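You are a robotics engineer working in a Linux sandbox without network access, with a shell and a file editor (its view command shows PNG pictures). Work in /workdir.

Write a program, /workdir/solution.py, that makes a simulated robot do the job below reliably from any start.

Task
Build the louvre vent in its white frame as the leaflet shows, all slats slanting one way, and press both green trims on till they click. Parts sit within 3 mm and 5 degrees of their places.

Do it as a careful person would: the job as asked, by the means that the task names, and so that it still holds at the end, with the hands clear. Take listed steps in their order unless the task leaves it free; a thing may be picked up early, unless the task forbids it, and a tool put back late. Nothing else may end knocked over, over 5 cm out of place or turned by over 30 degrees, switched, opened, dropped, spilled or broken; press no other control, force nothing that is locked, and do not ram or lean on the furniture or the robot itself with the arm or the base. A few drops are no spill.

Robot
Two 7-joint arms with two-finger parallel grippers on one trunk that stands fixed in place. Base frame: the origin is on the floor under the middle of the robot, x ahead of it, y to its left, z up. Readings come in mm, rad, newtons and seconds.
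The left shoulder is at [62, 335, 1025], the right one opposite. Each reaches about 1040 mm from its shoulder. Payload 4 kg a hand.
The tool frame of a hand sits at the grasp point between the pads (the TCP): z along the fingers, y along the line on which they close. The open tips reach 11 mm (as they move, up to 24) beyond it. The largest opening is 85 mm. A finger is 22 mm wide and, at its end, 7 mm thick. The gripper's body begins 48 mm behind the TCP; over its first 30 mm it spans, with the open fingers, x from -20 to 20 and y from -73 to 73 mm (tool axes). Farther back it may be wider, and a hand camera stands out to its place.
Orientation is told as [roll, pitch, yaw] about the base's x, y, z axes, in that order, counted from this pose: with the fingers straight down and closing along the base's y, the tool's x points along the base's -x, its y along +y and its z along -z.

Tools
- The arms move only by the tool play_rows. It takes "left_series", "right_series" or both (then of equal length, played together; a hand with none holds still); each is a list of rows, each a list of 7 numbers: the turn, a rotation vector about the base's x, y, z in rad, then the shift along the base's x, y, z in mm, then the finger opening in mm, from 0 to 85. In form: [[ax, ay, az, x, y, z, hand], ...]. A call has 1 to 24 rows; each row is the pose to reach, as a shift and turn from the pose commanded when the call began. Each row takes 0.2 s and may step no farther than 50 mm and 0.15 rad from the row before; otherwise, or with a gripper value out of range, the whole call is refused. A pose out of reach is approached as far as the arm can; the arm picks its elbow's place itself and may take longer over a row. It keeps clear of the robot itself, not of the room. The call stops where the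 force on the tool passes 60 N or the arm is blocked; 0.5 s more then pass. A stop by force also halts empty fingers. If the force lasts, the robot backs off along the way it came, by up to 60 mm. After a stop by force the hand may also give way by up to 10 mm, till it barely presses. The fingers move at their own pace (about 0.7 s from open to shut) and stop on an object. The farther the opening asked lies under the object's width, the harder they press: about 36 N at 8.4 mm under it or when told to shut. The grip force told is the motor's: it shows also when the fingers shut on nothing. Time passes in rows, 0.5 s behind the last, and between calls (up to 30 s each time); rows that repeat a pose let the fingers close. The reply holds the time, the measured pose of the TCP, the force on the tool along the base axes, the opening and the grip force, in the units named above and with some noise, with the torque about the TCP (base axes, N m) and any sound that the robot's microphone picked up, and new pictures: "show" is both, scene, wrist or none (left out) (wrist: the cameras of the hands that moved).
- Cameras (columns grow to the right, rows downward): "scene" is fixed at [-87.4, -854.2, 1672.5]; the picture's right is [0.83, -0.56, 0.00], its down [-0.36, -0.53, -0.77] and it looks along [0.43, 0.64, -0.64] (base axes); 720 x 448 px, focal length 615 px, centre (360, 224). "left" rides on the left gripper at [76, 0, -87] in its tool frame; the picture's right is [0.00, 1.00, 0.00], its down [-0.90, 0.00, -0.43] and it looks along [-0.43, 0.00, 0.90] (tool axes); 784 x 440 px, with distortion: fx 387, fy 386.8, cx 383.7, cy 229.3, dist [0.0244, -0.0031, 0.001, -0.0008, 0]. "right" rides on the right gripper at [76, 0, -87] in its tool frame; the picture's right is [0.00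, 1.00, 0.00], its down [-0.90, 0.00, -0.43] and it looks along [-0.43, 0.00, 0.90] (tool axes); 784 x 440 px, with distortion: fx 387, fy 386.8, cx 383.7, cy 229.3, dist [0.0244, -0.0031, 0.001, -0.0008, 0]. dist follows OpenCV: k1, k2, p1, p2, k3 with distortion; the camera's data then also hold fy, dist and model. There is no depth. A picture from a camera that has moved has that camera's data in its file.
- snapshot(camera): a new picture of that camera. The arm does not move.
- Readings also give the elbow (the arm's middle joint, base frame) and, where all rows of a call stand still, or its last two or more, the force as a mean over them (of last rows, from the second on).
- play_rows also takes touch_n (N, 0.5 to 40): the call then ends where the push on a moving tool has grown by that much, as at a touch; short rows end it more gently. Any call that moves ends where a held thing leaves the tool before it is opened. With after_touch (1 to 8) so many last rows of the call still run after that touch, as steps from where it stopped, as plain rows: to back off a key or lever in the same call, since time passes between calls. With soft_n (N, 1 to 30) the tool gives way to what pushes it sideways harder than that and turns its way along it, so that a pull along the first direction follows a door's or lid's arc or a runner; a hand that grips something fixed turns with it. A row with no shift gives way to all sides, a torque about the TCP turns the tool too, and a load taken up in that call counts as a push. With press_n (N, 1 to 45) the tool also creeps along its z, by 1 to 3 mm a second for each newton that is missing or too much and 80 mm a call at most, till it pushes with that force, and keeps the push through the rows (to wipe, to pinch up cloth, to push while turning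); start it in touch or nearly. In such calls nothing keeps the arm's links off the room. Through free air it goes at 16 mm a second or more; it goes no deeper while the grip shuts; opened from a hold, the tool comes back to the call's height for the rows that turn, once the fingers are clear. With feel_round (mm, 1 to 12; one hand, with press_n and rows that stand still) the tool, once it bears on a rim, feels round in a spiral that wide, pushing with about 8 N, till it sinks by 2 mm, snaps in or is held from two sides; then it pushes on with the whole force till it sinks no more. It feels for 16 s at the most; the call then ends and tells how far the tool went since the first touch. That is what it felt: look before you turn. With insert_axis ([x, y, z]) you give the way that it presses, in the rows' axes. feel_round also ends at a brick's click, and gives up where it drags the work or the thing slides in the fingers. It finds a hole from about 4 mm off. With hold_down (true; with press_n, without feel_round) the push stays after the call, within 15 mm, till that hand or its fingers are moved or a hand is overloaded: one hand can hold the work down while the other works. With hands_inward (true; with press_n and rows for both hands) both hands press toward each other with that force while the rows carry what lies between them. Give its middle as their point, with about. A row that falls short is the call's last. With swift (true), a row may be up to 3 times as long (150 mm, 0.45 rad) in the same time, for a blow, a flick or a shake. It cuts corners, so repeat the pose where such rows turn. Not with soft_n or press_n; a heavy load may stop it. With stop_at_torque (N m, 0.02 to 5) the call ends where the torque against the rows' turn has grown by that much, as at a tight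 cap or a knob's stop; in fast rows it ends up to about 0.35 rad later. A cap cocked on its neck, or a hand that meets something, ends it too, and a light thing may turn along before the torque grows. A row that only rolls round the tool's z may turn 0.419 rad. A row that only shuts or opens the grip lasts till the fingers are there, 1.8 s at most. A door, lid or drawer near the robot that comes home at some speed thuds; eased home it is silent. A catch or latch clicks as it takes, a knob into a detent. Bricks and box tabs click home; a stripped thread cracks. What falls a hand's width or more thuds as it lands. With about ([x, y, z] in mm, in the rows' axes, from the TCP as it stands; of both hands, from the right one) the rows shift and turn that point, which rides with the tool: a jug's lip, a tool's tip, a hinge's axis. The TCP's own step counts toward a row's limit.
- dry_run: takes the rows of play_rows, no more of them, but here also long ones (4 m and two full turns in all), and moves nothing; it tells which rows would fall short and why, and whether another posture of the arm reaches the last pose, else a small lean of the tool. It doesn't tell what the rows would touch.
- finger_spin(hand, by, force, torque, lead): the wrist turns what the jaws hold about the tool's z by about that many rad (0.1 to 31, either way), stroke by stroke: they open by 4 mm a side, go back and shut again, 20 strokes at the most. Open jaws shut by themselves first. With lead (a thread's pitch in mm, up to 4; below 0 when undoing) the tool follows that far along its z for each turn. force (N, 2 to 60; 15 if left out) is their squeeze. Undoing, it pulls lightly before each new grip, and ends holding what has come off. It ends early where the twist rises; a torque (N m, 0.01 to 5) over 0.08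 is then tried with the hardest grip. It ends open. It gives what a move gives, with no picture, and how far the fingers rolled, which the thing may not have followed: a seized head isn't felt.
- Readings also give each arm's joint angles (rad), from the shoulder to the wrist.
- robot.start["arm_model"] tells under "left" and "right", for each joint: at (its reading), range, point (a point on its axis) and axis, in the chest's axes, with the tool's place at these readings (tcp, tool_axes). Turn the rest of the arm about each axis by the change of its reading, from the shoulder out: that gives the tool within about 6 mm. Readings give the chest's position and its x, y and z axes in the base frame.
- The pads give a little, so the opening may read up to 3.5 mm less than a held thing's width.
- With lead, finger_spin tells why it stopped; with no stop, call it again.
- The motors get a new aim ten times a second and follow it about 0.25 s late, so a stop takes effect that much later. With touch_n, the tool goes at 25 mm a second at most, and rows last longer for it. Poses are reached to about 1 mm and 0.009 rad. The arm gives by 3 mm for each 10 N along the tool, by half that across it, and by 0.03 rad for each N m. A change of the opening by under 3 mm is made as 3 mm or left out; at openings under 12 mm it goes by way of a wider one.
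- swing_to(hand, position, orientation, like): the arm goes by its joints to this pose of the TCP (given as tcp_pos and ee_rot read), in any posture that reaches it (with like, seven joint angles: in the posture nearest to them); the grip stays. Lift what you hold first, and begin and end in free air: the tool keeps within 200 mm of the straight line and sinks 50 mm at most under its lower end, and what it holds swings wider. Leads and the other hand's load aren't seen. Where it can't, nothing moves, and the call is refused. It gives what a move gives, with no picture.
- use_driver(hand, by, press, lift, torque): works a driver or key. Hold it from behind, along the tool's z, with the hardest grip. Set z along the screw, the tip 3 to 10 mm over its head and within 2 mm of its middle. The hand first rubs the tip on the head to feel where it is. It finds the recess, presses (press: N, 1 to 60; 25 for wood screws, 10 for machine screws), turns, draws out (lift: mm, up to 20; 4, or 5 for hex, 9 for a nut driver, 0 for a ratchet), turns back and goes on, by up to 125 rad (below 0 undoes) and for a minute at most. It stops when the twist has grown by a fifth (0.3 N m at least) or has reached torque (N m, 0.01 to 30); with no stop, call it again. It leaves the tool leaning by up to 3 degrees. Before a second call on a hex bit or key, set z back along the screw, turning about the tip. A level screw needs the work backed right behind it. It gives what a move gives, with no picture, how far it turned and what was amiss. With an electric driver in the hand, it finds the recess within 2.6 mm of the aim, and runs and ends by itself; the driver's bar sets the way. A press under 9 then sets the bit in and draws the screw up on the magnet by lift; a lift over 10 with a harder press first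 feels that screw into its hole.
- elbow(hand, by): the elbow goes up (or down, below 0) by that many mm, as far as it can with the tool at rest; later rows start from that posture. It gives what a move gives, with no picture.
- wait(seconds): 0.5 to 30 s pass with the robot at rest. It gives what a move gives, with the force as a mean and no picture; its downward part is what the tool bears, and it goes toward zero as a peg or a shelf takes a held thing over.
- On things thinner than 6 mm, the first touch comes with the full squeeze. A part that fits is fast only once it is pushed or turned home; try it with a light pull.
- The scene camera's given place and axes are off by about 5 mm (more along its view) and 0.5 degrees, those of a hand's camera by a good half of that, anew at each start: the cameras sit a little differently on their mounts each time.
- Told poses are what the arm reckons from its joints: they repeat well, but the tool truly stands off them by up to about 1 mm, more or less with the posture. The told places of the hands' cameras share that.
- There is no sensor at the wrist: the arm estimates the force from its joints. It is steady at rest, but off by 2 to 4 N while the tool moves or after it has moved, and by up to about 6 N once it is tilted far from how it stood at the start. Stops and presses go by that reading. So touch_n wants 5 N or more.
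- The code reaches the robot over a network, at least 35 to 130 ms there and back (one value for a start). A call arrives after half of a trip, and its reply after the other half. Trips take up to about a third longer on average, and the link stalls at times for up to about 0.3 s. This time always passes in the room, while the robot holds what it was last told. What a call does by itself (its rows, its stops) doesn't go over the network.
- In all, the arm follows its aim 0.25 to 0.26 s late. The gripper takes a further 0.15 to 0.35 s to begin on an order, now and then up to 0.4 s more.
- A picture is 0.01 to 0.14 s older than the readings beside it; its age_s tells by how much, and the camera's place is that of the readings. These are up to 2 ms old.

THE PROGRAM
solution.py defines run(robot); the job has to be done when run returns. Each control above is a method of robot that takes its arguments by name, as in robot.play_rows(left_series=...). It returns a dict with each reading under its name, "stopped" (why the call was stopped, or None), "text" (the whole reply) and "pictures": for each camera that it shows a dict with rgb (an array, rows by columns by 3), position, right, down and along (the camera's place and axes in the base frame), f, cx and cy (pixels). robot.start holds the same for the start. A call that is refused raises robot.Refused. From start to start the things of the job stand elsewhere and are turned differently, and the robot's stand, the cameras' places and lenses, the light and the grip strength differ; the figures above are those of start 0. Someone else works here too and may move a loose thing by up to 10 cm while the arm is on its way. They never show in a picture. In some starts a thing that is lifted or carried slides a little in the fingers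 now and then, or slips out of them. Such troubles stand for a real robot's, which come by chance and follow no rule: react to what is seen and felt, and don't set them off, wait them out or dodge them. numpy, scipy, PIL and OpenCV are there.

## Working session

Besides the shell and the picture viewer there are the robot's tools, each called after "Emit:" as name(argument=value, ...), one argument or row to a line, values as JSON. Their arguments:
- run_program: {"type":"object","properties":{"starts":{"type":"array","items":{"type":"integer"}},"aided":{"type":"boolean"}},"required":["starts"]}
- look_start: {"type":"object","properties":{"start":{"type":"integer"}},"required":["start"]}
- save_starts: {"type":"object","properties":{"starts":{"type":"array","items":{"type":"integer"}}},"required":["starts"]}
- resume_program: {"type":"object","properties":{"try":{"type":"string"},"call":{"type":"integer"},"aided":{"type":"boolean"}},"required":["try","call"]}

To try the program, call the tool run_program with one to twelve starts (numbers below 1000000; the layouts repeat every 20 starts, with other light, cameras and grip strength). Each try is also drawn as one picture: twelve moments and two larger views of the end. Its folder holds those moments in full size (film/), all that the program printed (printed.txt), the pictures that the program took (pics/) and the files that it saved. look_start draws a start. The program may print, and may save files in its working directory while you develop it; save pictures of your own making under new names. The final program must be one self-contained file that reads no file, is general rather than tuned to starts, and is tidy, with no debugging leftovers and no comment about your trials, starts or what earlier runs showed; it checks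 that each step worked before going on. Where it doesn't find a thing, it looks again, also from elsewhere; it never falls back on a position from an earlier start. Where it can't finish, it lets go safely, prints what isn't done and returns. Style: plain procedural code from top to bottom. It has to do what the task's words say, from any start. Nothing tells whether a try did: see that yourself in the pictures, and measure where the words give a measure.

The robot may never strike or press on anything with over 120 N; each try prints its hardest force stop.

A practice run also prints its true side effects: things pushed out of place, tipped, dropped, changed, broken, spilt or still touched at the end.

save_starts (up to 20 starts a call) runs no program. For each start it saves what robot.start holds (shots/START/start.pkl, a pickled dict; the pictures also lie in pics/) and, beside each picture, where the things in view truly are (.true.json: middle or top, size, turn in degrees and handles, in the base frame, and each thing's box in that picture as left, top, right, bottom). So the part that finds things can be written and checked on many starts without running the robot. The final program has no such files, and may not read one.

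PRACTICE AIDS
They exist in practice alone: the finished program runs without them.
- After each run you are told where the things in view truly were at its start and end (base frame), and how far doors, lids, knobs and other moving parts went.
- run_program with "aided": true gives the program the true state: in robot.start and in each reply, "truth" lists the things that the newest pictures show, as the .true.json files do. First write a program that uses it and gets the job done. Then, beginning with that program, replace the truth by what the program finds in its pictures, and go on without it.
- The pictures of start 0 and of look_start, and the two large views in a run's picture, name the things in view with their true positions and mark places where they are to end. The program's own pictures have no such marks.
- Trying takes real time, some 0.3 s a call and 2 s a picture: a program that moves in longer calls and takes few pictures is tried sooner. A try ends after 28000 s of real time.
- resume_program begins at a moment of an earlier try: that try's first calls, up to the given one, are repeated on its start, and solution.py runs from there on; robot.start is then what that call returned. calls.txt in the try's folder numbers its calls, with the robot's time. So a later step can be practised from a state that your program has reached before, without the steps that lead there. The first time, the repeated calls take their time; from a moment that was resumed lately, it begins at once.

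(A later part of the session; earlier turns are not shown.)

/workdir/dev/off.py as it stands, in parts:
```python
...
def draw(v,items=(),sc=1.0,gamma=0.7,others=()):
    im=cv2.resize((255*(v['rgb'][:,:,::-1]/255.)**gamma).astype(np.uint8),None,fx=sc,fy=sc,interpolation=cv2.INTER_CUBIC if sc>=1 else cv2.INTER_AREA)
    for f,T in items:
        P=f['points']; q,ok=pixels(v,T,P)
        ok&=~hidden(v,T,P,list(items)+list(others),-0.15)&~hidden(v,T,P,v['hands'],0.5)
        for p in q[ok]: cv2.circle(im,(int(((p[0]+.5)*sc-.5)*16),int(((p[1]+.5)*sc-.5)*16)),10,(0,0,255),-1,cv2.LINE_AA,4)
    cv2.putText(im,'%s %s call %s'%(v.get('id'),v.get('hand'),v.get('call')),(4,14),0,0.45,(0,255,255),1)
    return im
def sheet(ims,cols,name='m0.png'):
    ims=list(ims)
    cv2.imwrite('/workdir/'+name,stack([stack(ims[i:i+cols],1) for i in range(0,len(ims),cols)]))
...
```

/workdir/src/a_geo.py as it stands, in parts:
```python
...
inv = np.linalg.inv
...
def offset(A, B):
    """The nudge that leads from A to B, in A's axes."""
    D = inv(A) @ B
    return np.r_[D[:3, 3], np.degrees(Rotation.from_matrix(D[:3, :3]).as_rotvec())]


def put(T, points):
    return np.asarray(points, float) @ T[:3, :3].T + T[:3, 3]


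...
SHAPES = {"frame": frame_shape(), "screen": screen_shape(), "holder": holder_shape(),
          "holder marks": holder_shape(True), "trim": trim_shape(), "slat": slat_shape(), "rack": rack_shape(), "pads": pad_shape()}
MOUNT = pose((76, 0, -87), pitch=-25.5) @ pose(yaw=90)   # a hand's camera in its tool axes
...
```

Emit:
run_program(
  starts=[5,6,7,8,9,11,13,14,15,16,18,19],
)

```text
start 5: the program ran to its end; ended at 515 s after 298 calls; force stops 0; side effects: none; picture: runs/018_start5/film.png
truly, at the start (base frame, mm): insect screen middle [474.0, 424.0, 749.0], turned 12.0 degrees; slat holder middle [395.0, 135.0, 762.0], turned 90.0 degrees; slat holder middle [428.0, 107.0, 762.0], turned -89.0 degrees; louvre slat middle [399.0, -182.0, 769.0], turned 0.0 degrees; louvre slat middle [433.0, -182.0, 769.0], turned 0.0 degrees; louvre slat middle [467.0, -182.0, 769.0], turned 0.0 degrees; louvre slat middle [501.0, -182.0, 769.0], turned 0.0 degrees; louvre slat middle [535.0, -182.0, 769.0], turned 0.0 degrees; louvre slat middle [569.0, -182.0, 769.0], turned 0.0 degrees; louvre slat middle [603.0, -182.0, 769.0], turned 0.0 degrees; louvre slat middle [637.0, -182.0, 769.0], turned 0.0 degrees; cover trim middle [521.0, 311.0, 746.0], turned -2.0 degrees; cover trim middle [493.0, -90.0, 746.0], turned 1.0 degrees; louvre frame middle [558.0, 120.0, 775.0], turned -90.0 degrees; louvre leaflet middle [850.0, 156.0, 873.0], turned -82.0 degrees
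truly, at the end (base frame, mm): insect screen middle [559.0, 120.0, 752.0], turned 90.0 degrees; slat holder middle [503.0, 121.0, 765.0], turned -90.0 degrees; slat holder middle [614.0, 121.0, 765.0], turned -90.0 degrees; louvre slat middle [559.0, 232.0, 782.0], turned 90.0 degrees; louvre slat middle [559.0, 200.0, 782.0], turned 90.0 degrees; louvre slat middle [560.0, 168.0, 782.0], turned 90.0 degrees; louvre slat middle [559.0, 136.0, 782.0], turned 90.0 degrees; louvre slat middle [560.0, 104.0, 782.0], turned 90.0 degrees; louvre slat middle [559.0, 72.0, 782.0], turned 90.0 degrees; louvre slat middle [559.0, 40.0, 782.0], turned 90.0 degrees; louvre slat middle [560.0, 8.0, 782.0], turned 90.0 degrees; cover trim middle [613.0, 120.0, 809.0], turned 90.0 degrees; cover trim middle [504.0, 120.0, 809.0], turned 90.0 degrees; louvre frame middle [558.0, 120.0, 775.0], turned -90.0 degrees

start 6: the program ran to its end; ended at 543 s after 302 calls; force stops 0; side effects: none; picture: runs/018_start6/film.png
truly, at the start (base frame, mm): insect screen middle [520.0, 293.0, 749.0], turned 0.0 degrees; slat holder middle [288.0, -53.0, 762.0], turned -96.0 degrees; slat holder middle [358.0, 7.0, 762.0], turned -97.0 degrees; louvre slat middle [349.0, -332.0, 769.0], turned 0.0 degrees; louvre slat middle [383.0, -332.0, 769.0], turned 0.0 degrees; louvre slat middle [417.0, -332.0, 769.0], turned 0.0 degrees; louvre slat middle [451.0, -332.0, 769.0], turned 0.0 degrees; louvre slat middle [485.0, -332.0, 769.0], turned 0.0 degrees; louvre slat middle [519.0, -332.0, 769.0], turned 0.0 degrees; louvre slat middle [553.0, -332.0, 769.0], turned 0.0 degrees; louvre slat middle [587.0, -332.0, 769.0], turned 0.0 degrees; cover trim middle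 [500.0, 184.0, 746.0], turned 3.0 degrees; cover trim middle [440.0, -230.0, 746.0], turned -1.0 degrees; louvre frame middle [508.0, -30.0, 775.0], turned -90.0 degrees
truly, at the end (base frame, mm): insect screen middle [509.0, -31.0, 752.0], turned -90.0 degrees; slat holder middle [454.0, -29.0, 765.0], turned -90.0 degrees; slat holder middle [563.0, -29.0, 765.0], turned -90.0 degrees; louvre slat middle [509.0, 82.0, 782.0], turned 90.0 degrees; louvre slat middle [508.0, 50.0, 782.0], turned 90.0 degrees; louvre slat middle [508.0, 18.0, 782.0], turned 90.0 degrees; louvre slat middle [508.0, -14.0, 782.0], turned 90.0 degrees; louvre slat middle [509.0, -46.0, 782.0], turned 90.0 degrees; louvre slat middle [508.0, -78.0, 782.0], turned 90.0 degrees; louvre slat middle [508.0, -110.0, 782.0], turned 90.0 degrees; louvre slat middle [509.0, -142.0, 782.0], turned 90.0 degrees; cover trim middle [562.0, -30.0, 809.0], turned -90.0 degrees; cover trim middle [453.0, -30.0, 809.0], turned 90.0 degrees; louvre leaflet middle [762.0, -128.0, 873.0], turned -95.0 degrees; louvre frame middle [508.0, -30.0, 775.0], turned -90.0 degrees

start 7: the program ran to its end; ended at 413 s after 227 calls; force stops 0; side effects: none; picture: runs/018_start7/film.png
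truly, at the start (base frame, mm): insect screen middle [610.0, 326.0, 749.0], turned -1.0 degrees; slat holder middle [428.0, 55.0, 762.0], turned -92.0 degrees; slat holder middle [482.0, -5.0, 762.0], turned -91.0 degrees; louvre slat middle [449.0, -282.0, 769.0], turned 0.0 degrees; louvre slat middle [483.0, -282.0, 769.0], turned 0.0 degrees; louvre slat middle [517.0, -282.0, 769.0], turned 0.0 degrees; louvre slat middle [551.0, -282.0, 769.0], turned 0.0 degrees; louvre slat middle [585.0, -282.0, 769.0], turned 0.0 degrees; louvre slat middle [619.0, -282.0, 769.0], turned 0.0 degrees; louvre slat middle [653.0, -282.0, 769.0], turned 0.0 degrees; louvre slat middle [687.0, -282.0, 769.0], turned 0.0 degrees; cover trim middle [552.0, 240.0, 746.0], turned 1.0 degrees; cover trim middle [521.0, -187.0, 746.0], turned 1.0 degrees; louvre frame middle [608.0, 20.0, 775.0], turned -90.0 degrees
truly, at the end (base frame, mm): insect screen middle [608.0, 19.0, 752.0], turned 90.0 degrees; slat holder middle [553.0, 21.0, 765.0], turned -90.0 degrees; slat holder middle [664.0, 21.0, 765.0], turned -90.0 degrees; louvre slat middle [608.0, 132.0, 782.0], turned 90.0 degrees; louvre slat middle [608.0, 100.0, 782.0], turned 90.0 degrees; louvre slat middle [608.0, 68.0, 782.0], turned 90.0 degrees; louvre slat middle [608.0, 36.0, 782.0], turned 90.0 degrees; louvre slat middle [609.0, 4.0, 782.0], turned 90.0 degrees; louvre slat middle [609.0, -28.0, 782.0], turned 90.0 degrees; louvre slat middle [609.0, -60.0, 782.0], turned 90.0 degrees; louvre slat middle [687.0, -282.0, 769.0], turned 0.0 degrees; cover trim middle [552.0, 240.0, 746.0], turned 1.0 degrees; cover trim middle [521.0, -187.0, 746.0], turned 1.0 degrees
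Not done: slat 8

start 8: the program ran to its end; ended at 529 s after 302 calls; force stops 0; side effects: none; picture: runs/018_start8/film.png
truly, at the start (base frame, mm): insect screen middle [424.0, 282.0, 749.0], turned -6.0 degrees; slat holder middle [289.0, -59.0, 762.0], turned 101.0 degrees; slat holder middle [362.0, -25.0, 762.0], turned 89.0 degrees; louvre slat middle [349.0, -332.0, 769.0], turned 0.0 degrees; louvre slat middle [383.0, -332.0, 769.0], turned 0.0 degrees; louvre slat middle [417.0, -332.0, 769.0], turned 0.0 degrees; louvre slat middle [451.0, -332.0, 769.0], turned 0.0 degrees; louvre slat middle [485.0, -332.0, 769.0], turned 0.0 degrees; louvre slat middle [519.0, -332.0, 769.0], turned 0.0 degrees; louvre slat middle [553.0, -332.0, 769.0], turned 0.0 degrees; louvre slat middle [587.0, -332.0, 769.0], turned 0.0 degrees; cover trim middle [447.0, 185.0, 746.0], turned -2.0 degrees; cover trim middle [575.0, -230.0, 746.0], turned 2.0 degrees; louvre frame middle [508.0, -30.0, 775.0], turned -90.0 degrees; louvre leaflet middle [761.0, 55.0, 873.0], turned -96.0 degrees
truly, at the end (base frame, mm): insect screen middle [508.0, -31.0, 752.0], turned -90.0 degrees; slat holder middle [453.0, -29.0, 765.0], turned -90.0 degrees; slat holder middle [564.0, -29.0, 765.0], turned -90.0 degrees; louvre slat middle [508.0, 82.0, 782.0], turned 90.0 degrees; louvre slat middle [508.0, 50.0, 782.0], turned 90.0 degrees; louvre slat middle [508.0, 18.0, 782.0], turned 90.0 degrees; louvre slat middle [508.0, -14.0, 782.0], turned 90.0 degrees; louvre slat middle [508.0, -46.0, 782.0], turned 90.0 degrees; louvre slat middle [508.0, -78.0, 782.0], turned 90.0 degrees; louvre slat middle [508.0, -110.0, 782.0], turned 90.0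 degrees; louvre slat middle [509.0, -142.0, 782.0], turned 90.0 degrees; cover trim middle [454.0, -30.0, 809.0], turned -90.0 degrees; cover trim middle [563.0, -30.0, 809.0], turned -90.0 degrees; louvre frame middle [508.0, -30.0, 775.0], turned -90.0 degrees

start 9: the program ran to its end; ended at 253 s after 136 calls; force stops 0; side effects: none; picture: runs/018_start9/film.png
truly, at the start (base frame, mm): insect screen middle [551.0, 267.0, 749.0], turned -10.0 degrees; slat holder middle [330.0, -40.0, 762.0], turned 94.0 degrees; slat holder middle [385.0, -41.0, 762.0], turned -87.0 degrees; louvre slat middle [349.0, -332.0, 769.0], turned 0.0 degrees; louvre slat middle [383.0, -332.0, 769.0], turned 0.0 degrees; louvre slat middle [417.0, -332.0, 769.0], turned 0.0 degrees; louvre slat middle [451.0, -332.0, 769.0], turned 0.0 degrees; louvre slat middle [485.0, -332.0, 769.0], turned 0.0 degrees; louvre slat middle [519.0, -332.0, 769.0], turned 0.0 degrees; louvre slat middle [553.0, -332.0, 769.0], turned 0.0 degrees; louvre slat middle [587.0, -332.0, 769.0], turned 0.0 degrees; cover trim middle [468.0, 172.0, 746.0], turned 0.0 degrees; cover trim middle [432.0, -241.0, 746.0], turned -1.0 degrees; louvre frame middle [508.0, -30.0, 775.0], turned -90.0 degrees; louvre leaflet middle [745.0, -63.0, 873.0], turned -90.0 degrees
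truly, at the end (base frame, mm): insect screen middle [508.0, -30.0, 752.0], turned -90.0 degrees; slat holder middle [453.0, -29.0, 765.0], turned -90.0 degrees; slat holder middle [564.0, -29.0, 765.0], turned -90.0 degrees; louvre slat middle [508.0, 82.0, 782.0], turned 90.0 degrees; louvre slat middle [508.0, 50.0, 782.0], turned 90.0 degrees; louvre slat middle [417.0, -334.0, 769.0], turned 0.0 degrees; louvre slat middle [451.0, -332.0, 769.0], turned 0.0 degrees; louvre slat middle [485.0, -332.0, 769.0], turned 0.0 degrees; louvre slat middle [519.0, -332.0, 769.0], turned 0.0 degrees; louvre slat middle [553.0, -332.0, 769.0], turned 0.0 degrees; louvre slat middle [587.0, -332.0, 769.0], turned 0.0 degrees; cover trim middle [468.0, 172.0, 746.0], turned 0.0 degrees; cover trim middle [432.0, -241.0, 746.0], turned -1.0 degrees; louvre leaflet middle [745.0, -63.0, 873.0], turned -90.0 degrees; louvre frame middle [508.0, -30.0, 775.0], turned -90.0 degrees
Not done: slat 3

start 11: the program ran to its end; ended at 517 s after 297 calls; force stops 0; side effects: none; picture: runs/018_start11/film.png
truly, at the start (base frame, mm): insect screen middle [498.0, 333.0, 749.0], turned -8.0 degrees; slat holder middle [405.0, 41.0, 762.0], turned -97.0 degrees; slat holder middle [484.0, 28.0, 762.0], turned -82.0 degrees; louvre slat middle [449.0, -282.0, 769.0], turned 0.0 degrees; louvre slat middle [483.0, -282.0, 769.0], turned 0.0 degrees; louvre slat middle [517.0, -282.0, 769.0], turned 0.0 degrees; louvre slat middle [551.0, -282.0, 769.0], turned 0.0 degrees; louvre slat middle [585.0, -282.0, 769.0], turned 0.0 degrees; louvre slat middle [619.0, -282.0, 769.0], turned 0.0 degrees; louvre slat middle [653.0, -282.0, 769.0], turned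 0.0 degrees; louvre slat middle [687.0, -282.0, 769.0], turned 0.0 degrees; cover trim middle [541.0, 225.0, 746.0], turned -1.0 degrees; cover trim middle [541.0, -170.0, 746.0], turned -1.0 degrees; louvre frame middle [608.0, 20.0, 775.0], turned -90.0 degrees
truly, at the end (base frame, mm): insect screen middle [609.0, 20.0, 752.0], turned 90.0 degrees; slat holder middle [554.0, 21.0, 765.0], turned -90.0 degrees; slat holder middle [664.0, 21.0, 765.0], turned -90.0 degrees; louvre slat middle [608.0, 132.0, 782.0], turned 90.0 degrees; louvre slat middle [609.0, 100.0, 782.0], turned 90.0 degrees; louvre slat middle [609.0, 68.0, 782.0], turned 90.0 degrees; louvre slat middle [610.0, 36.0, 782.0], turned 90.0 degrees; louvre slat middle [610.0, 4.0, 782.0], turned 90.0 degrees; louvre slat middle [609.0, -28.0, 782.0], turned 90.0 degrees; louvre slat middle [609.0, -60.0, 782.0], turned 90.0 degrees; louvre slat middle [609.0, -92.0, 782.0], turned 90.0 degrees; cover trim middle [554.0, 20.0, 809.0], turned 90.0 degrees; cover trim middle [663.0, 20.0, 809.0], turned 90.0 degrees

start 13: the program ran to its end; ended at 495 s after 277 calls; force stops 0; side effects: none; picture: runs/018_start13/film.png
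truly, at the start (base frame, mm): insect screen middle [475.0, 287.0, 749.0], turned -7.0 degrees; slat holder middle [349.0, -39.0, 762.0], turned -82.0 degrees; slat holder middle [423.0, -24.0, 762.0], turned -91.0 degrees; louvre slat middle [399.0, -332.0, 769.0], turned 0.0 degrees; louvre slat middle [433.0, -332.0, 769.0], turned 0.0 degrees; louvre slat middle [467.0, -332.0, 769.0], turned 0.0 degrees; louvre slat middle [501.0, -332.0, 769.0], turned 0.0 degrees; louvre slat middle [535.0, -332.0, 769.0], turned 0.0 degrees; louvre slat middle [569.0, -332.0, 769.0], turned 0.0 degrees; louvre slat middle [603.0, -332.0, 769.0], turned 0.0 degrees; louvre slat middle [637.0, -332.0, 769.0], turned 0.0 degrees; cover trim middle [565.0, 174.0, 746.0], turned -6.0 degrees; cover trim middle [490.0, -242.0, 746.0], turned 0.0 degrees; louvre frame middle [558.0, -30.0, 775.0], turned -90.0 degrees
truly, at the end (base frame, mm): insect screen middle [558.0, -31.0, 752.0], turned -90.0 degrees; slat holder middle [504.0, -29.0, 765.0], turned -90.0 degrees; slat holder middle [613.0, -29.0, 765.0], turned -90.0 degrees; louvre slat middle [558.0, 82.0, 782.0], turned 90.0 degrees; louvre slat middle [558.0, 50.0, 782.0], turned 90.0 degrees; louvre slat middle [558.0, 18.0, 782.0], turned 90.0 degrees; louvre slat middle [558.0, -14.0, 782.0], turned 90.0 degrees; louvre slat middle [558.0, -46.0, 782.0], turned 90.0 degrees; louvre slat middle [558.0, -78.0, 782.0], turned 90.0 degrees; louvre slat middle [558.0, -110.0, 782.0], turned 90.0 degrees; louvre slat middle [559.0, -142.0, 782.0], turned 90.0 degrees; cover trim middle [568.0, 204.0, 746.0], turned -5.0 degrees; cover trim middle [490.0, -242.0, 746.0], turned 0.0 degrees; louvre frame middle [558.0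, -30.0, 775.0], turned -90.0 degrees
Not done: trim far

start 14: the program ran to its end; ended at 536 s after 296 calls; force stops 0; side effects: none; picture: runs/018_start14/film.png
truly, at the start (base frame, mm): insect screen middle [488.0, 414.0, 749.0], turned 3.0 degrees; slat holder middle [316.0, 131.0, 762.0], turned -92.0 degrees; slat holder middle [403.0, 153.0, 762.0], turned -91.0 degrees; louvre slat middle [349.0, -182.0, 769.0], turned 0.0 degrees; louvre slat middle [383.0, -182.0, 769.0], turned 0.0 degrees; louvre slat middle [417.0, -182.0, 769.0], turned 0.0 degrees; louvre slat middle [451.0, -182.0, 769.0], turned 0.0 degrees; louvre slat middle [485.0, -182.0, 769.0], turned 0.0 degrees; louvre slat middle [519.0, -182.0, 769.0], turned 0.0 degrees; louvre slat middle [553.0, -182.0, 769.0], turned 0.0 degrees; louvre slat middle [587.0, -182.0, 769.0], turned 0.0 degrees; cover trim middle [468.0, 332.0, 746.0], turned -1.0 degrees; cover trim middle [517.0, -72.0, 746.0], turned -1.0 degrees; louvre frame middle [508.0, 120.0, 775.0], turned -90.0 degrees; louvre leaflet middle [788.0, 205.0, 873.0], turned -93.0 degrees
truly, at the end (base frame, mm): insect screen middle [508.0, 120.0, 752.0], turned 90.0 degrees; slat holder middle [453.0, 121.0, 765.0], turned -90.0 degrees; slat holder middle [564.0, 121.0, 765.0], turned -90.0 degrees; louvre slat middle [507.0, 232.0, 782.0], turned 90.0 degrees; louvre slat middle [508.0, 200.0, 782.0], turned 90.0 degrees; louvre slat middle [508.0, 168.0, 782.0], turned 90.0 degrees; louvre slat middle [508.0, 136.0, 782.0], turned 90.0 degrees; louvre slat middle [508.0, 104.0, 782.0], turned 90.0 degrees; louvre slat middle [508.0, 72.0, 782.0], turned 90.0 degrees; louvre slat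 middle [508.0, 40.0, 782.0], turned 90.0 degrees; louvre slat middle [508.0, 8.0, 782.0], turned 90.0 degrees; cover trim middle [453.0, 120.0, 809.0], turned 90.0 degrees; cover trim middle [562.0, 120.0, 809.0], turned 90.0 degrees; louvre leaflet middle [788.0, 205.0, 873.0], turned -93.0 degrees; louvre frame middle [508.0, 120.0, 775.0], turned -90.0 degrees

start 15: the program ran to its end; ended at 514 s after 297 calls; force stops 0; side effects: none; picture: runs/018_start15/film.png
truly, at the start (base frame, mm): insect screen middle [484.0, 335.0, 749.0], turned -172.0 degrees; slat holder middle [329.0, 100.0, 762.0], turned -94.0 degrees; slat holder middle [447.0, -1.0, 762.0], turned -90.0 degrees; louvre slat middle [399.0, -282.0, 769.0], turned 0.0 degrees; louvre slat middle [433.0, -282.0, 769.0], turned 0.0 degrees; louvre slat middle [467.0, -282.0, 769.0], turned 0.0 degrees; louvre slat middle [501.0, -282.0, 769.0], turned 0.0 degrees; louvre slat middle [535.0, -282.0, 769.0], turned 0.0 degrees; louvre slat middle [569.0, -282.0, 769.0], turned 0.0 degrees; louvre slat middle [603.0, -282.0, 769.0], turned 0.0 degrees; louvre slat middle [637.0, -282.0, 769.0], turned 0.0 degrees; cover trim middle [534.0, 225.0, 746.0], turned 0.0 degrees; cover trim middle [539.0, -175.0, 746.0], turned 0.0 degrees; louvre frame middle [558.0, 20.0, 775.0], turned -90.0 degrees; louvre leaflet middle [834.0, -39.0, 873.0], turned -93.0 degrees
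truly, at the end (base frame, mm): insect screen middle [559.0, 19.0, 752.0], turned -90.0 degrees; slat holder middle [503.0, 21.0, 765.0], turned -90.0 degrees; slat holder middle [613.0, 21.0, 765.0], turned -90.0 degrees; louvre slat middle [558.0, 100.0, 782.0], turned 90.0 degrees; louvre slat middle [559.0, 68.0, 782.0], turned 90.0 degrees; louvre slat middle [559.0, 36.0, 782.0], turned 90.0 degrees; louvre slat middle [559.0, 4.0, 782.0], turned 90.0 degrees; louvre slat middle [559.0, -28.0, 782.0], turned 90.0 degrees; louvre slat middle [559.0, -60.0, 782.0], turned 90.0 degrees; louvre slat middle [559.0, -92.0, 782.0], turned 90.0 degrees; cover trim middle [504.0, 20.0, 809.0], turned 90.0 degrees; cover trim middle [613.0, 20.0, 809.0], turned -90.0 degrees

start 16: the program ran to its end; ended at 523 s after 285 calls; force stops 0; side effects: none; picture: runs/018_start16/film.png
truly, at the start (base frame, mm): insect screen middle [566.0, 213.0, 749.0], turned -1.0 degrees; slat holder middle [487.0, -66.0, 762.0], turned -86.0 degrees; slat holder middle [547.0, -50.0, 762.0], turned -87.0 degrees; louvre slat middle [499.0, -382.0, 769.0], turned 0.0 degrees; louvre slat middle [533.0, -382.0, 769.0], turned 0.0 degrees; louvre slat middle [567.0, -382.0, 769.0], turned 0.0 degrees; louvre slat middle [601.0, -382.0, 769.0], turned 0.0 degrees; louvre slat middle [635.0, -382.0, 769.0], turned 0.0 degrees; louvre slat middle [669.0, -382.0, 769.0], turned 0.0 degrees; louvre slat middle [703.0, -382.0, 769.0], turned 0.0 degrees; louvre slat middle [737.0, -382.0, 769.0], turned 0.0 degrees; cover trim middle [607.0, 132.0, 746.0], turned 2.0 degrees; cover trim middle [597.0, -282.0, 746.0], turned 2.0 degrees; louvre frame middle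 [658.0, -80.0, 775.0], turned -90.0 degrees
truly, at the end (base frame, mm): insect screen middle [658.0, -80.0, 752.0], turned 90.0 degrees; slat holder middle [604.0, -78.0, 765.0], turned -90.0 degrees; slat holder middle [713.0, -78.0, 765.0], turned -90.0 degrees; louvre slat middle [658.0, 33.0, 782.0], turned 90.0 degrees; louvre slat middle [658.0, 1.0, 782.0], turned 90.0 degrees; louvre slat middle [658.0, -31.0, 782.0], turned 90.0 degrees; louvre slat middle [658.0, -63.0, 782.0], turned 90.0 degrees; louvre slat middle [659.0, -95.0, 782.0], turned 90.0 degrees; louvre slat middle [658.0, -127.0, 782.0], turned 90.0 degrees; louvre slat middle [659.0, -159.0, 782.0], turned 90.0 degrees; louvre slat middle [659.0, -191.0, 782.0], turned 90.0 degrees; cover trim middle [607.0, 132.0, 746.0], turned 2.0 degrees; cover trim middle [597.0, -282.0, 746.0], turned 2.0 degrees; louvre frame middle [658.0, -79.0, 775.0], turned -90.0 degrees
Not done: trim far

start 18: the program ran to its end; ended at 342 s after 194 calls; force stops 0; side effects: none; picture: runs/018_start18/film.png
truly, at the start (base frame, mm): insect screen middle [537.0, 339.0, 749.0], turned -11.0 degrees; slat holder middle [401.0, 16.0, 762.0], turned -88.0 degrees; slat holder middle [322.0, 22.0, 762.0], turned 91.0 degrees; louvre slat middle [399.0, -282.0, 769.0], turned 0.0 degrees; louvre slat middle [433.0, -282.0, 769.0], turned 0.0 degrees; louvre slat middle [467.0, -282.0, 769.0], turned 0.0 degrees; louvre slat middle [501.0, -282.0, 769.0], turned 0.0 degrees; louvre slat middle [535.0, -282.0, 769.0], turned 0.0 degrees; louvre slat middle [569.0, -282.0, 769.0], turned 0.0 degrees; louvre slat middle [603.0, -282.0, 769.0], turned 0.0 degrees; louvre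 slat middle [637.0, -282.0, 769.0], turned 0.0 degrees; cover trim middle [475.0, 223.0, 746.0], turned -3.0 degrees; cover trim middle [519.0, -186.0, 746.0], turned 1.0 degrees; louvre frame middle [558.0, 20.0, 775.0], turned -90.0 degrees; louvre leaflet middle [833.0, 8.0, 873.0], turned -102.0 degrees
truly, at the end (base frame, mm): insect screen middle [559.0, 20.0, 752.0], turned 90.0 degrees; slat holder middle [613.0, 22.0, 765.0], turned -90.0 degrees; slat holder middle [503.0, 22.0, 765.0], turned -90.0 degrees; louvre slat middle [559.0, 133.0, 782.0], turned 90.0 degrees; louvre slat middle [559.0, 101.0, 782.0], turned 90.0 degrees; louvre slat middle [559.0, 69.0, 782.0], turned 90.0 degrees; louvre slat middle [561.0, 19.0, 788.0], turned 83.0 degrees; louvre slat middle [535.0, -282.0, 769.0], turned 0.0 degrees; louvre slat middle [569.0, -282.0, 769.0], turned 0.0 degrees; louvre slat middle [603.0, -282.0, 769.0], turned 0.0 degrees; louvre slat middle [637.0, -282.0, 769.0], turned 0.0 degrees; cover trim middle [475.0, 223.0, 746.0], turned -3.0 degrees; cover trim middle [519.0, -186.0, 746.0], turned 1.0 degrees
Not done: slat 4

start 19: the program ran to its end; ended at 447 s after 249 calls; force stops 0; side effects: none; picture: runs/018_start19/film.png
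truly, at the start (base frame, mm): insect screen middle [487.0, 221.0, 749.0], turned -8.0 degrees; slat holder middle [399.0, -113.0, 762.0], turned 91.0 degrees; slat holder middle [449.0, -78.0, 762.0], turned -91.0 degrees; louvre slat middle [399.0, -382.0, 769.0], turned 0.0 degrees; louvre slat middle [433.0, -382.0, 769.0], turned 0.0 degrees; louvre slat middle [467.0, -382.0, 769.0], turned 0.0 degrees; louvre slat middle [501.0, -382.0, 769.0], turned 0.0 degrees; louvre slat middle [535.0, -382.0, 769.0], turned 0.0 degrees; louvre slat middle [569.0, -382.0, 769.0], turned 0.0 degrees; louvre slat middle [603.0, -382.0, 769.0], turned 0.0 degrees; louvre slat middle [637.0, -382.0, 769.0], turned 0.0 degrees; cover trim middle [516.0, 119.0, 746.0], turned 4.0 degrees; cover trim middle [518.0, -282.0, 746.0], turned 0.0 degrees; louvre frame middle [558.0, -80.0, 775.0], turned -90.0 degrees
truly, at the end (base frame, mm): insect screen middle [558.0, -81.0, 752.0], turned -90.0 degrees; slat holder middle [504.0, -79.0, 765.0], turned -90.0 degrees; slat holder middle [613.0, -79.0, 765.0], turned -90.0 degrees; louvre slat middle [559.0, 32.0, 782.0], turned 90.0 degrees; louvre slat middle [558.0, 0.0, 782.0], turned 90.0 degrees; louvre slat middle [558.0, -32.0, 782.0], turned 90.0 degrees; louvre slat middle [559.0, -64.0, 782.0], turned 90.0 degrees; louvre slat middle [558.0, -96.0, 782.0], turned 90.0 degrees; louvre slat middle [559.0, -128.0, 782.0], turned 90.0 degrees; louvre slat middle [559.0, -160.0, 782.0], turned 90.0 degrees; louvre slat middle [559.0, -192.0, 782.0], turned 90.0 degrees; cover trim middle [516.0, 119.0, 746.0], turned 4.0 degrees; cover trim middle [518.0, -282.0, 746.0], turned 0.0 degrees; louvre frame middle [558.0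, -80.0, 775.0], turned -90.0 degrees; louvre leaflet middle [829.0, -115.0, 873.0], turned -98.0 degrees
Not done: slat 8
```

```bash
cd /workdir; for s in 7 9 13 16 18 19; do echo "== $s"; f=runs/018_start$s/log.txt; n=$(grep -n STEP $f | tail -1 | cut -d: -f1); tail -n +$n $f | grep -v "anchor\|plan" | tail -14 | cut -c1-165; done
```

```text
== 7
[218 396] STEP slat 8
[222 404]     refine slat 0.39 0.96 0 [  78.72 -302.57    8.12   -0.15   -0.26   -0.06] [0.22 0.58 1.01]
[222 404]   near look slat loose 7 0.39 [-0.37 -0.54 -0.4  -0.01 -0.04 -0.  ]
[223 405]     refine slat 0.33 0.97 0 [  78.67 -303.35    8.41   -0.12   -0.25   -0.02] [0.22 0.66 0.98]
[223 405]   near look slat loose 7 0.33 [-0.42 -1.32 -0.11  0.01 -0.02  0.04]
[224 406]     refine slat 0.29 0.97 0 [  78.68 -303.38    8.41   -0.12   -0.25   -0.  ] [0.22 0.69 0.99]
[224 406]   near look slat loose 7 0.29 [-0.41 -1.35 -0.11  0.01 -0.03  0.06]
[225 407]     refine slat 0.28 0.97 0 [  78.67 -303.37    8.41   -0.12   -0.25   -0.01] [0.22 0.7  1.  ]
[225 407]   near look slat loose 7 0.28 [-0.42 -1.34 -0.1   0.02 -0.02  0.05]
== 9
[121 229] STEP slat 3
[125 237]     refine slat 0.69 0.95 0 [ -91.13 -301.77    7.55   -0.     -0.03   -0.05] [0.21 0.46 0.86]
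[125 237]   near look slat loose 2 0.69 [-0.   -0.02 -0.51 -0.01 -0.1  -0.04]
[127 240]   still there 0.83 0.97 [-0.21  0.03 -0.02 -0.05  0.18  0.03]
[129 242]   still there 0.82 0.97 [-0.33 -0.02  0.15  0.    0.32  0.02]
[129 242]   at grip [-0.08  0.23 -0.03  0.14 -0.11 -0.13]
[130 244]   gap 2.90 28.90 [0.8, 0.6, -0.5]
[131 245]    reply play_rows ['stopped in row 5 (right hand): the held thing left the tool; the commanded pose is now the measured one']
[131 245] FAILED 0.00
== 13
[261 466] STEP trim far
[266 479]     refine trim 0.93 0.97 0 [  5.91 204.49  -0.96  -0.02   0.04  84.22] [0.12 1.35 1.  ]
[266 479]   near look trim loose 0 0.93 [ 0.39  1.22 -0.93 -0.08 -0.    0.04]
[268 481]   still there 0.96 0.97 [ 0.09 -0.   -0.25 -0.25  0.    0.02]
[270 484]   still there 0.76 0.95 [ 0.02 -0.   -0.25 -0.16 -0.    0.02]
[270 484]   at grip [-0.12 -0.21 -0.2   0.15  0.07  0.21]
[271 485]   gap 20.80 32.80 [-0.4, 0.6, -0.1]
[272 487]    reply play_rows ['stopped in row 6 (left hand): the held thing left the tool; the commanded pose is now the measured one']
[272 487] FAILED 0.00
== 16
[259 461]     refine trim 0.89 0.98 0 [-50.99 210.68  -0.69  -0.03  -0.04 -88.08] [0.19 0.42 0.59]
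[259 461]     refine trim 0.84 0.93 0 [ -60.7  -203.35   -0.51    0.01   -0.03  -88.33] [0.2  0.42 0.59]
[263 471]     refine trim 1.00 0.97 0 [ -60.72 -202.51   -0.96    0.04   -0.06  -88.44] [0.1  6.   0.98]
[263 471]   near look trim loose 1 0.00 [-0.84  0.   -0.45  0.05 -0.   -0.11]
[267 481]     refine trim 0.86 0.98 0 [-50.94 210.8   -0.52  -0.03  -0.04 -88.08] [0.19 0.42 0.59]
[270 486]     refine trim 0.86 0.98 0 [-50.94 210.8   -0.52  -0.03  -0.04 -88.08] [0.19 0.42 0.59]
[270 486]     refine trim 0.82 0.93 0 [ -60.59 -203.27   -0.64    0.01   -0.02  -88.29] [0.2  0.43 0.6 ]
[273 494]     refine trim 1.00 0.97 0 [ -60.61 -202.57   -0.93    0.05   -0.06  -88.44] [0.1  6.   0.97]
[273 494]   near look trim loose 1 0.00 [-0.7   0.   -0.28  0.06 -0.   -0.14]
[277 503]     refine trim 0.85 0.98 0 [-50.98 210.79  -0.6   -0.02  -0.04 -88.1 ] [0.19 0.42 0.59]
[280 509]     refine trim 0.85 0.98 0 [-50.98 210.79  -0.6   -0.02  -0.04 -88.1 ] [0.19 0.42 0.59]
[280 509]     refine trim 0.88 0.93 0 [ -60.62 -203.31   -0.59    0.01   -0.02  -88.29] [0.2  0.42 0.58]
[283 517]     refine trim 1.00 0.97 0 [ -60.64 -202.66   -1.07    0.04   -0.06  -88.43] [0.1  6.   0.98]
[283 517]   near look trim loose 1 0.00 [-0.65  0.   -0.48  0.05 -0.   -0.14]
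== 18
[181 322]   after [ 0.55 -0.27 24.16 -0.06 -0.    0.12] [-0.7, 1.5, 0.3]
[184 324]   held slat 0.70 0.51 0.48 [ 0.07 -0.12 -1.41  0.13  0.08  0.02] [-0.01 -0.   -0.04  0.02 -0.01  0.  ] [0.24 0.22 0.1  0.12 0.23 0.15]
[184 324]   held slat 2.50 0.53 0.48 [ 0.07 -0.15 -1.49  0.14  0.07  0.02] [ 0.    0.01  0.02  0.02 -0.    0.  ] [0.24 0.22 0.1  0.13 0.23 0.15]
[184 324]   held slat 7 0.53 0.50 [ 0.07 -0.15 -1.49  0.13  0.07  0.01] [0.   0.01 0.02 0.02 0.   0.  ] [0.24 0.22 0.1  0.13 0.23 0.15]
[185 326]   before [ 0.45  0.24 30.22 -0.01  0.1  -0.11] [-1.9, 0.9, -1.3]
[186 328]    reply play_rows ["stopped in row 5 (right hand): TOUCH"]
[186 328]   after [ 1.41 -0.68 23.01 -0.26 -0.01 -0.08] [-1.4, 1.8, 2.2]
[189 330]   held slat 0.70 0.61 0.51 [-0.12 -0.02 -1.49 -0.01 -0.15 -0.03] [ 0.03 -0.01 -0.07  0.02  0.   -0.01] [0.25 0.22 0.1  0.13 0.23 0.15]
[189 330]   held slat 2.50 0.59 0.51 [-0.13 -0.   -1.58  0.03 -0.16 -0.03] [ 0.03 -0.01 -0.02  0.02  0.   -0.01] [0.25 0.22 0.1  0.13 0.23 0.15]
[189 330]   held slat 7 0.59 0.52 [-0.13 -2.66 -1.56 -0.01 -0.15 -0.03] [ 0.04 -0.   -0.01  0.    0.01 -0.  ] [0.25 0.22 0.1  0.13 0.23 0.15]
[190 332]   before [ 0.51  0.01 31.26 -0.04 -0.18  0.26] [-1.1, 1.5, 0.0]
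[191 334]    reply play_rows ["stopped in row 6 (right hand): TOUCH"]
[191 334]   after [ 1.41 -0.68 21.32 -0.15 -0.18  0.19] [-2.2, 1.6, 1.5]
[191 334] FAILED 2.90
== 19
[226 403] STEP slat 8
[230 411]     refine slat 0.51 0.97 0 [  79.29 -301.64    8.23   -0.07   -0.18   -0.02] [0.26 0.4  1.04]
[230 411]   near look slat loose 7 0.51 [ 0.23  0.59 -0.67 -0.03 -0.08 -0.01]
[232 413]   still there 0.80 0.97 [-0.12 -0.03 -0.12 -0.07  0.23  0.11]
[234 416]   still there 0.78 0.95 [-0.13  0.14  0.16 -0.07  0.22  0.15]
[234 416]   at grip [ 0.15 -0.06 -0.03  0.11 -0.3  -0.04]
[235 417]   gap 2.80 31.80 [0.7, -0.7, 1.8]
[240 427]   held slat 0.70 0.76 0.32 [ 0.02 -0.93  0.95  0.18  0.1  -0.01] [ 0.04 -0.21  0.03  0.04  0.01 -0.  ] [0.27 0.27 0.1  0.13 0.2  0.14]
[240 427]   held slat 2.50 0.70 0.59 [-0.   -1.95  0.98  0.27  0.06 -0.01] [-0.02 -0.02  0.   -0.   -0.   -0.  ] [0.27 0.21 0.1  0.13 0.2  0.14]
[240 427]   held slat 7 0.71 0.59 [ 0.   -1.98  0.98  0.27  0.07 -0.01] [-0.02 -0.   -0.   -0.   -0.   -0.  ] [0.27 0.21 0.1  0.13 0.2  0.14]
[241 429]   before [-0.23  0.2  30.85 -0.05 -0.05 -0.18] [2.7, -0.3, 2.1]
[242 431]   after [ 0.33 -0.42  0.4   0.07 -0.11  0.01] [1.7, -4.2, 7.0]
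[243 432]   seated slat 0.83 [-0.02 -0.57  0.12 -0.59 -0.04  0.  ] [0.3  0.38 0.14 0.19 0.49 0.3 ]
[246 436]   seated slat 0.78 [-0.02  0.04  3.49 -0.07 -0.04 -0.  ] [0.3  0.42 0.13 0.21 0.49 0.3 ]
```

```bash
cd /workdir && sed -n '/STEP slat 4/,$p' runs/018_start18/log.txt | grep -v "plan\|slat 2.50\|slat 7" | cut -c1-150 | head -32; grep "seated holder" runs/018_start18/log.txt | cut -c1-120; ls runs/018_start18/f*.pkl | tail -6 | tr '\n' ' '
```

```text
[150 276] STEP slat 4
[154 284]     refine slat 0.58 0.95 0 [ -57.08 -301.94    7.45   -0.05   -0.14    0.01] [0.2  0.54 0.87]
[154 284]   near look slat loose 3 0.58 [-0.06 -0.35 -0.17  0.02 -0.06  0.02]
[156 286]   still there 0.84 0.93 [ 0.1   0.33 -0.09 -0.14  0.11  0.1 ]
[158 289]   still there 0.63 0.93 [ 0.01  0.49  0.26 -0.13  0.21  0.23]
[158 289]   at grip [-0.37 -0.16 -0.12  0.15 -0.22 -0.08]
[159 290]   gap 2.90 34.60 [-0.6, -0.3, 0.8]
[164 300]     anchor 60 0.70 [ 0.73 -0.27 -0.58  0.05  0.08 -0.05] [0.09 0.05 0.15 0.08 0.08 0.06]
[164 300]     anchor 61 0.83 [ 0.46 -0.47 -0.78 -0.08  0.1  -0.04] [0.35 0.13 0.13 0.11 0.11 0.1 ]
[164 300]   held slat 0.70 0.50 0.91 [0.01 0.09 1.58 0.23 0.14 0.03] [ 0.01  0.01  0.08  0.09  0.   -0.01] [0.23 0.18 0.1  0.13 0.21 0.14]
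[165 302]   before [ 0.36 -0.18 31.56 -0.09 -0.21  0.01] [-1.2, 0.2, -1.7]
[166 304]    reply play_rows ["stopped in row 5 (right hand): TOUCH"]
[166 304]   after [ 0.58  0.07 23.8  -0.03 -0.15  0.11] [-0.8, 0.5, -1.8]
[169 306]     anchor 62 0.67 [ 0.96 -0.65 -0.93  0.    0.08 -0.04] [0.09 0.05 0.16 0.08 0.09 0.06]
[169 306]     anchor 63 0.80 [ 0.82 -0.77 -0.83 -0.15  0.09 -0.02] [0.36 0.13 0.15 0.12 0.11 0.1 ]
[169 306]   held slat 0.70 0.33 0.82 [-0.03 -0.21 -1.29 -0.06 -0.02  0.05] [ 0.02 -0.04 -0.06 -0.04  0.    0.  ] [0.23 0.19 0.1  0.14 0.23 0.14]
[170 308]   before [ 0.46  0.51 31.11 -0.2  -0.2   0.1 ] [-1.6, 0.5, -0.2]
[171 310]    reply play_rows ["stopped in row 4 (right hand): TOUCH"]
[171 310]   after [ 0.19 -0.04 24.17 -0.13 -0.2   0.2 ] [-2.8, 0.0, 1.8]
[174 312]     anchor 64 0.71 [ 1.23 -0.53 -1.01  0.07  0.08 -0.08] [0.09 0.05 0.15 0.08 0.09 0.06]
[174 312]     anchor 65 0.80 [ 1.03 -0.91 -0.9  -0.07  0.11 -0.04] [0.36 0.13 0.15 0.12 0.11 0.09]
[174 312]   held slat 0.70 0.41 0.56 [ 0.08 -0.34 -1.19 -0.1   0.18  0.02] [ 0.04 -0.06 -0.05 -0.04 -0.    0.01] [0.25 0.21 0.1  0.13 0.23 0.15]
[175 314]   before [-0.07  0.03 30.35 -0.06  0.26  0.16] [-1.6, 1.6, -0.1]
[176 316]    reply play_rows ["stopped in row 4 (right hand): TOUCH"]
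[176 316]   after [-0.05 -0.59 24.05 -0.1   0.26  0.11] [-1.4, -0.1, 0.4]
[179 318]     anchor 66 0.68 [ 1.37 -0.76 -0.97  0.05  0.08 -0.05] [0.1  0.05 0.15 0.08 0.09 0.06]
[179 318]     anchor 67 0.77 [ 0.93 -0.9  -0.96 -0.08  0.1  -0.04] [0.36 0.13 0.15 0.12 0.11 0.1 ]
[179 318]   held slat 0.70 0.59 0.59 [-0.08 -0.03 -1.09  0.06 -0.06 -0.04] [ 0.01  0.   -0.06  0.02 -0.   -0.01] [0.24 0.21 0.11 0.13 0.22 0.15]
[180 320]   before [-0.07  0.23 30.79 -0.06  0.11  0.12] [-1.0, 1.0, 0.1]
[181 322]    reply play_rows ["stopped in row 5 (right hand): TOUCH"]
[181 322]   after [ 0.55 -0.27 24.16 -0.06 -0.    0.12] [-0.7, 1.5, 0.3]
[184 324]     anchor 68 0.67 [ 1.19 -0.75 -1.1   0.04  0.08 -0.06] [0.1  0.05 0.16 0.08 0.09 0.06]
[62 130]   seated holder 0.60 [ 0.13 -0.65  0.28 -0.17 -0.08 -0.04] [0.23 0.22 0.22 0.17 0.3  0.07]
[66 135]   seated holder 0.80 [-0.   -0.21  0.29 -0.09 -0.28 -0.04] [0.21 0.19 0.24 0.13 0.28 0.05]
[86 170]   seated holder 0.57 [ 0.06 -0.14  0.11 -0.07 -0.17  0.26] [0.21 0.18 0.17 0.18 0.29 0.06]
[90 175]   seated holder 0.82 [ 0.11 -0.14  0.06 -0.05 -0.34  0.28] [0.19 0.13 0.16 0.12 0.25 0.05]
runs/018_start18/f060.pkl runs/018_start18/f062.pkl runs/018_start18/f064.pkl runs/018_start18/f066.pkl runs/018_start18/f068.pkl runs/018_start18/f070.pkl 
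```

```bash
cd /workdir && python3 -c "
from dev.off import *
r='018_start18'
def both(n):
    f=L('%s/f%03d.pkl'%(RD(r),n)); ims=[]
    for i,P in f['views']:
        v=V(r,i); v['pose']=P
        items=[(SHAPES[f['kind']],f['T'])]+[(SHAPES['holder'],v['placed'][k]) for k in ('holder far','holder near')]
        ims.append(draw(v,items,1.0,0.55,others=[(SHAPES[k.split()[0]],T) for k,T in v['placed'].items() if 'holder' not in k]))
    return ims
sheet(both(60)+both(64),2)"
```

```text
(no output)
```

View /workdir/m0.png

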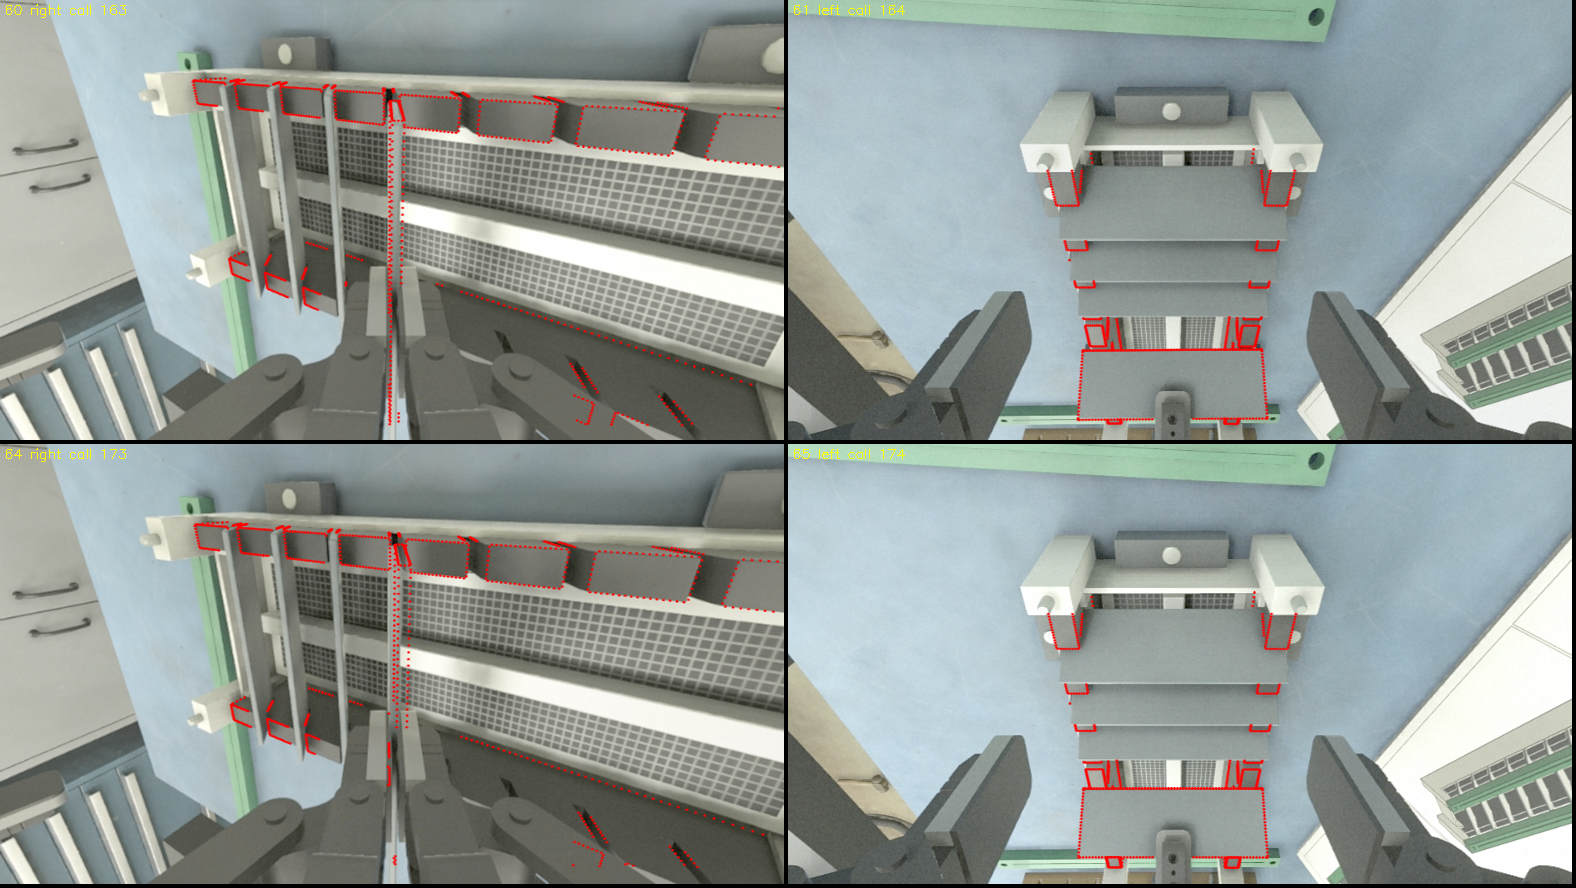

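```bash
cd /workdir && python3 -c "
from dev.off import *
def crop(r,n,over):
    f=L('%s/f%03d.pkl'%(RD(r),n)); i,P=f['views'][0]
    v=V(r,i); v['pose']=P
    items=[(SHAPES[f['kind']],f['T'])]+[(SHAPES['holder'],v['placed'][k]) for k in ('holder far','holder near')]
    print(n,offset(MOUNT,v['mount']['right']), put(inv(f['T']),P[:3,3]))
    return draw(v,items if over else [],4.0,0.55)[4*70:4*290,4*345:4*440]
r='018_start18'
sheet([crop(r,53,0),crop(r,60,0),crop(r,60,1),crop(r,66,0)],4)"; grep -h "mount" runs/018*/log.txt | cut -c1-100
```

```text
53 [-3.09  0.74 -4.49  0.29  0.03  0.06] [  2.79 -76.88 139.85]
60 [-3.09  0.74 -4.49  0.29  0.03  0.06] [  3.43 -76.25 140.53]
60 [-3.09  0.74 -4.49  0.29  0.03  0.06] [  3.43 -76.25 140.53]
66 [-3.09  0.74 -4.49  0.29  0.03  0.06] [  6.4  -77.67 140.12]
[3 23] mount left [ 2.53 -0.41 -2.15  0.09  0.17  0.08] 0.90
[4 24] mount right [-3.18 -1.93 -5.64 -0.03  0.23 -0.02] 0.87
[3 17] mount left [-2.21 -1.92 -4.96  0.14  0.09  0.07] 0.86
[4 18] mount right [-1.38  2.01  2.29 -0.05  0.06  0.06] 0.88
[3 25] mount left [-1.16 -1.69  8.26  0.09 -0.06  0.14] 0.86
[4 26] mount right [-3.91 -2.08  0.2  -0.04 -0.12  0.01] 0.87
[3 23] mount left [-0.06 -1.    7.38 -0.03  0.25  0.41] 0.88
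[4 24] mount right [-0.89  2.83  0.05  0.08 -0.22 -0.08] 0.89
[3 23] mount left [-1.    1.34 -3.71  0.02  0.15  0.05] 0.88
[4 24] mount right [-1.71  1.26  0.37  0.09  0.06 -0.33] 0.87
[3 18] mount left [ 0.93  1.02  2.67  0.13 -0.02 -0.04] 0.90
[4 19] mount right [-3.09  0.74 -4.49  0.29  0.03  0.06] 0.86
[3 17] mount left [-2.43  1.18 -2.67 -0.09  0.08 -0.03] 0.88
[4 18] mount right [ 2.22  0.02 -3.48 -0.02  0.12  0.38] 0.88
[3 24] mount left [ 3.07 -2.4  -3.71  0.06  0.15  0.13] 0.86
[4 25] mount right [-0.78 -0.5   4.86  0.   -0.05 -0.05] 0.87
[3 18] mount left [ 0.24 -2.12 -0.16  0.    0.16  0.  ] 0.86
[4 19] mount right [-0.39  2.   -0.37  0.13  0.1  -0.07] 0.88
[3 24] mount left [ 2.86  1.   -1.26  0.26  0.06  0.02] 0.87
[4 25] mount right [ 1.8   0.31 -6.34  0.23  0.1   0.16] 0.84
[3 18] mount left [-1.2   0.15 -6.18  0.21 -0.08 -0.24] 0.89
[4 19] mount right [-1.07  1.34 -2.89 -0.1   0.23  0.04] 0.89
[3 17] mount left [ 1.74  0.93  1.1  -0.02  0.15  0.3 ] 0.87
[4 18] mount right [ 0.63 -0.24  1.88  0.06  0.08 -0.15] 0.85
```

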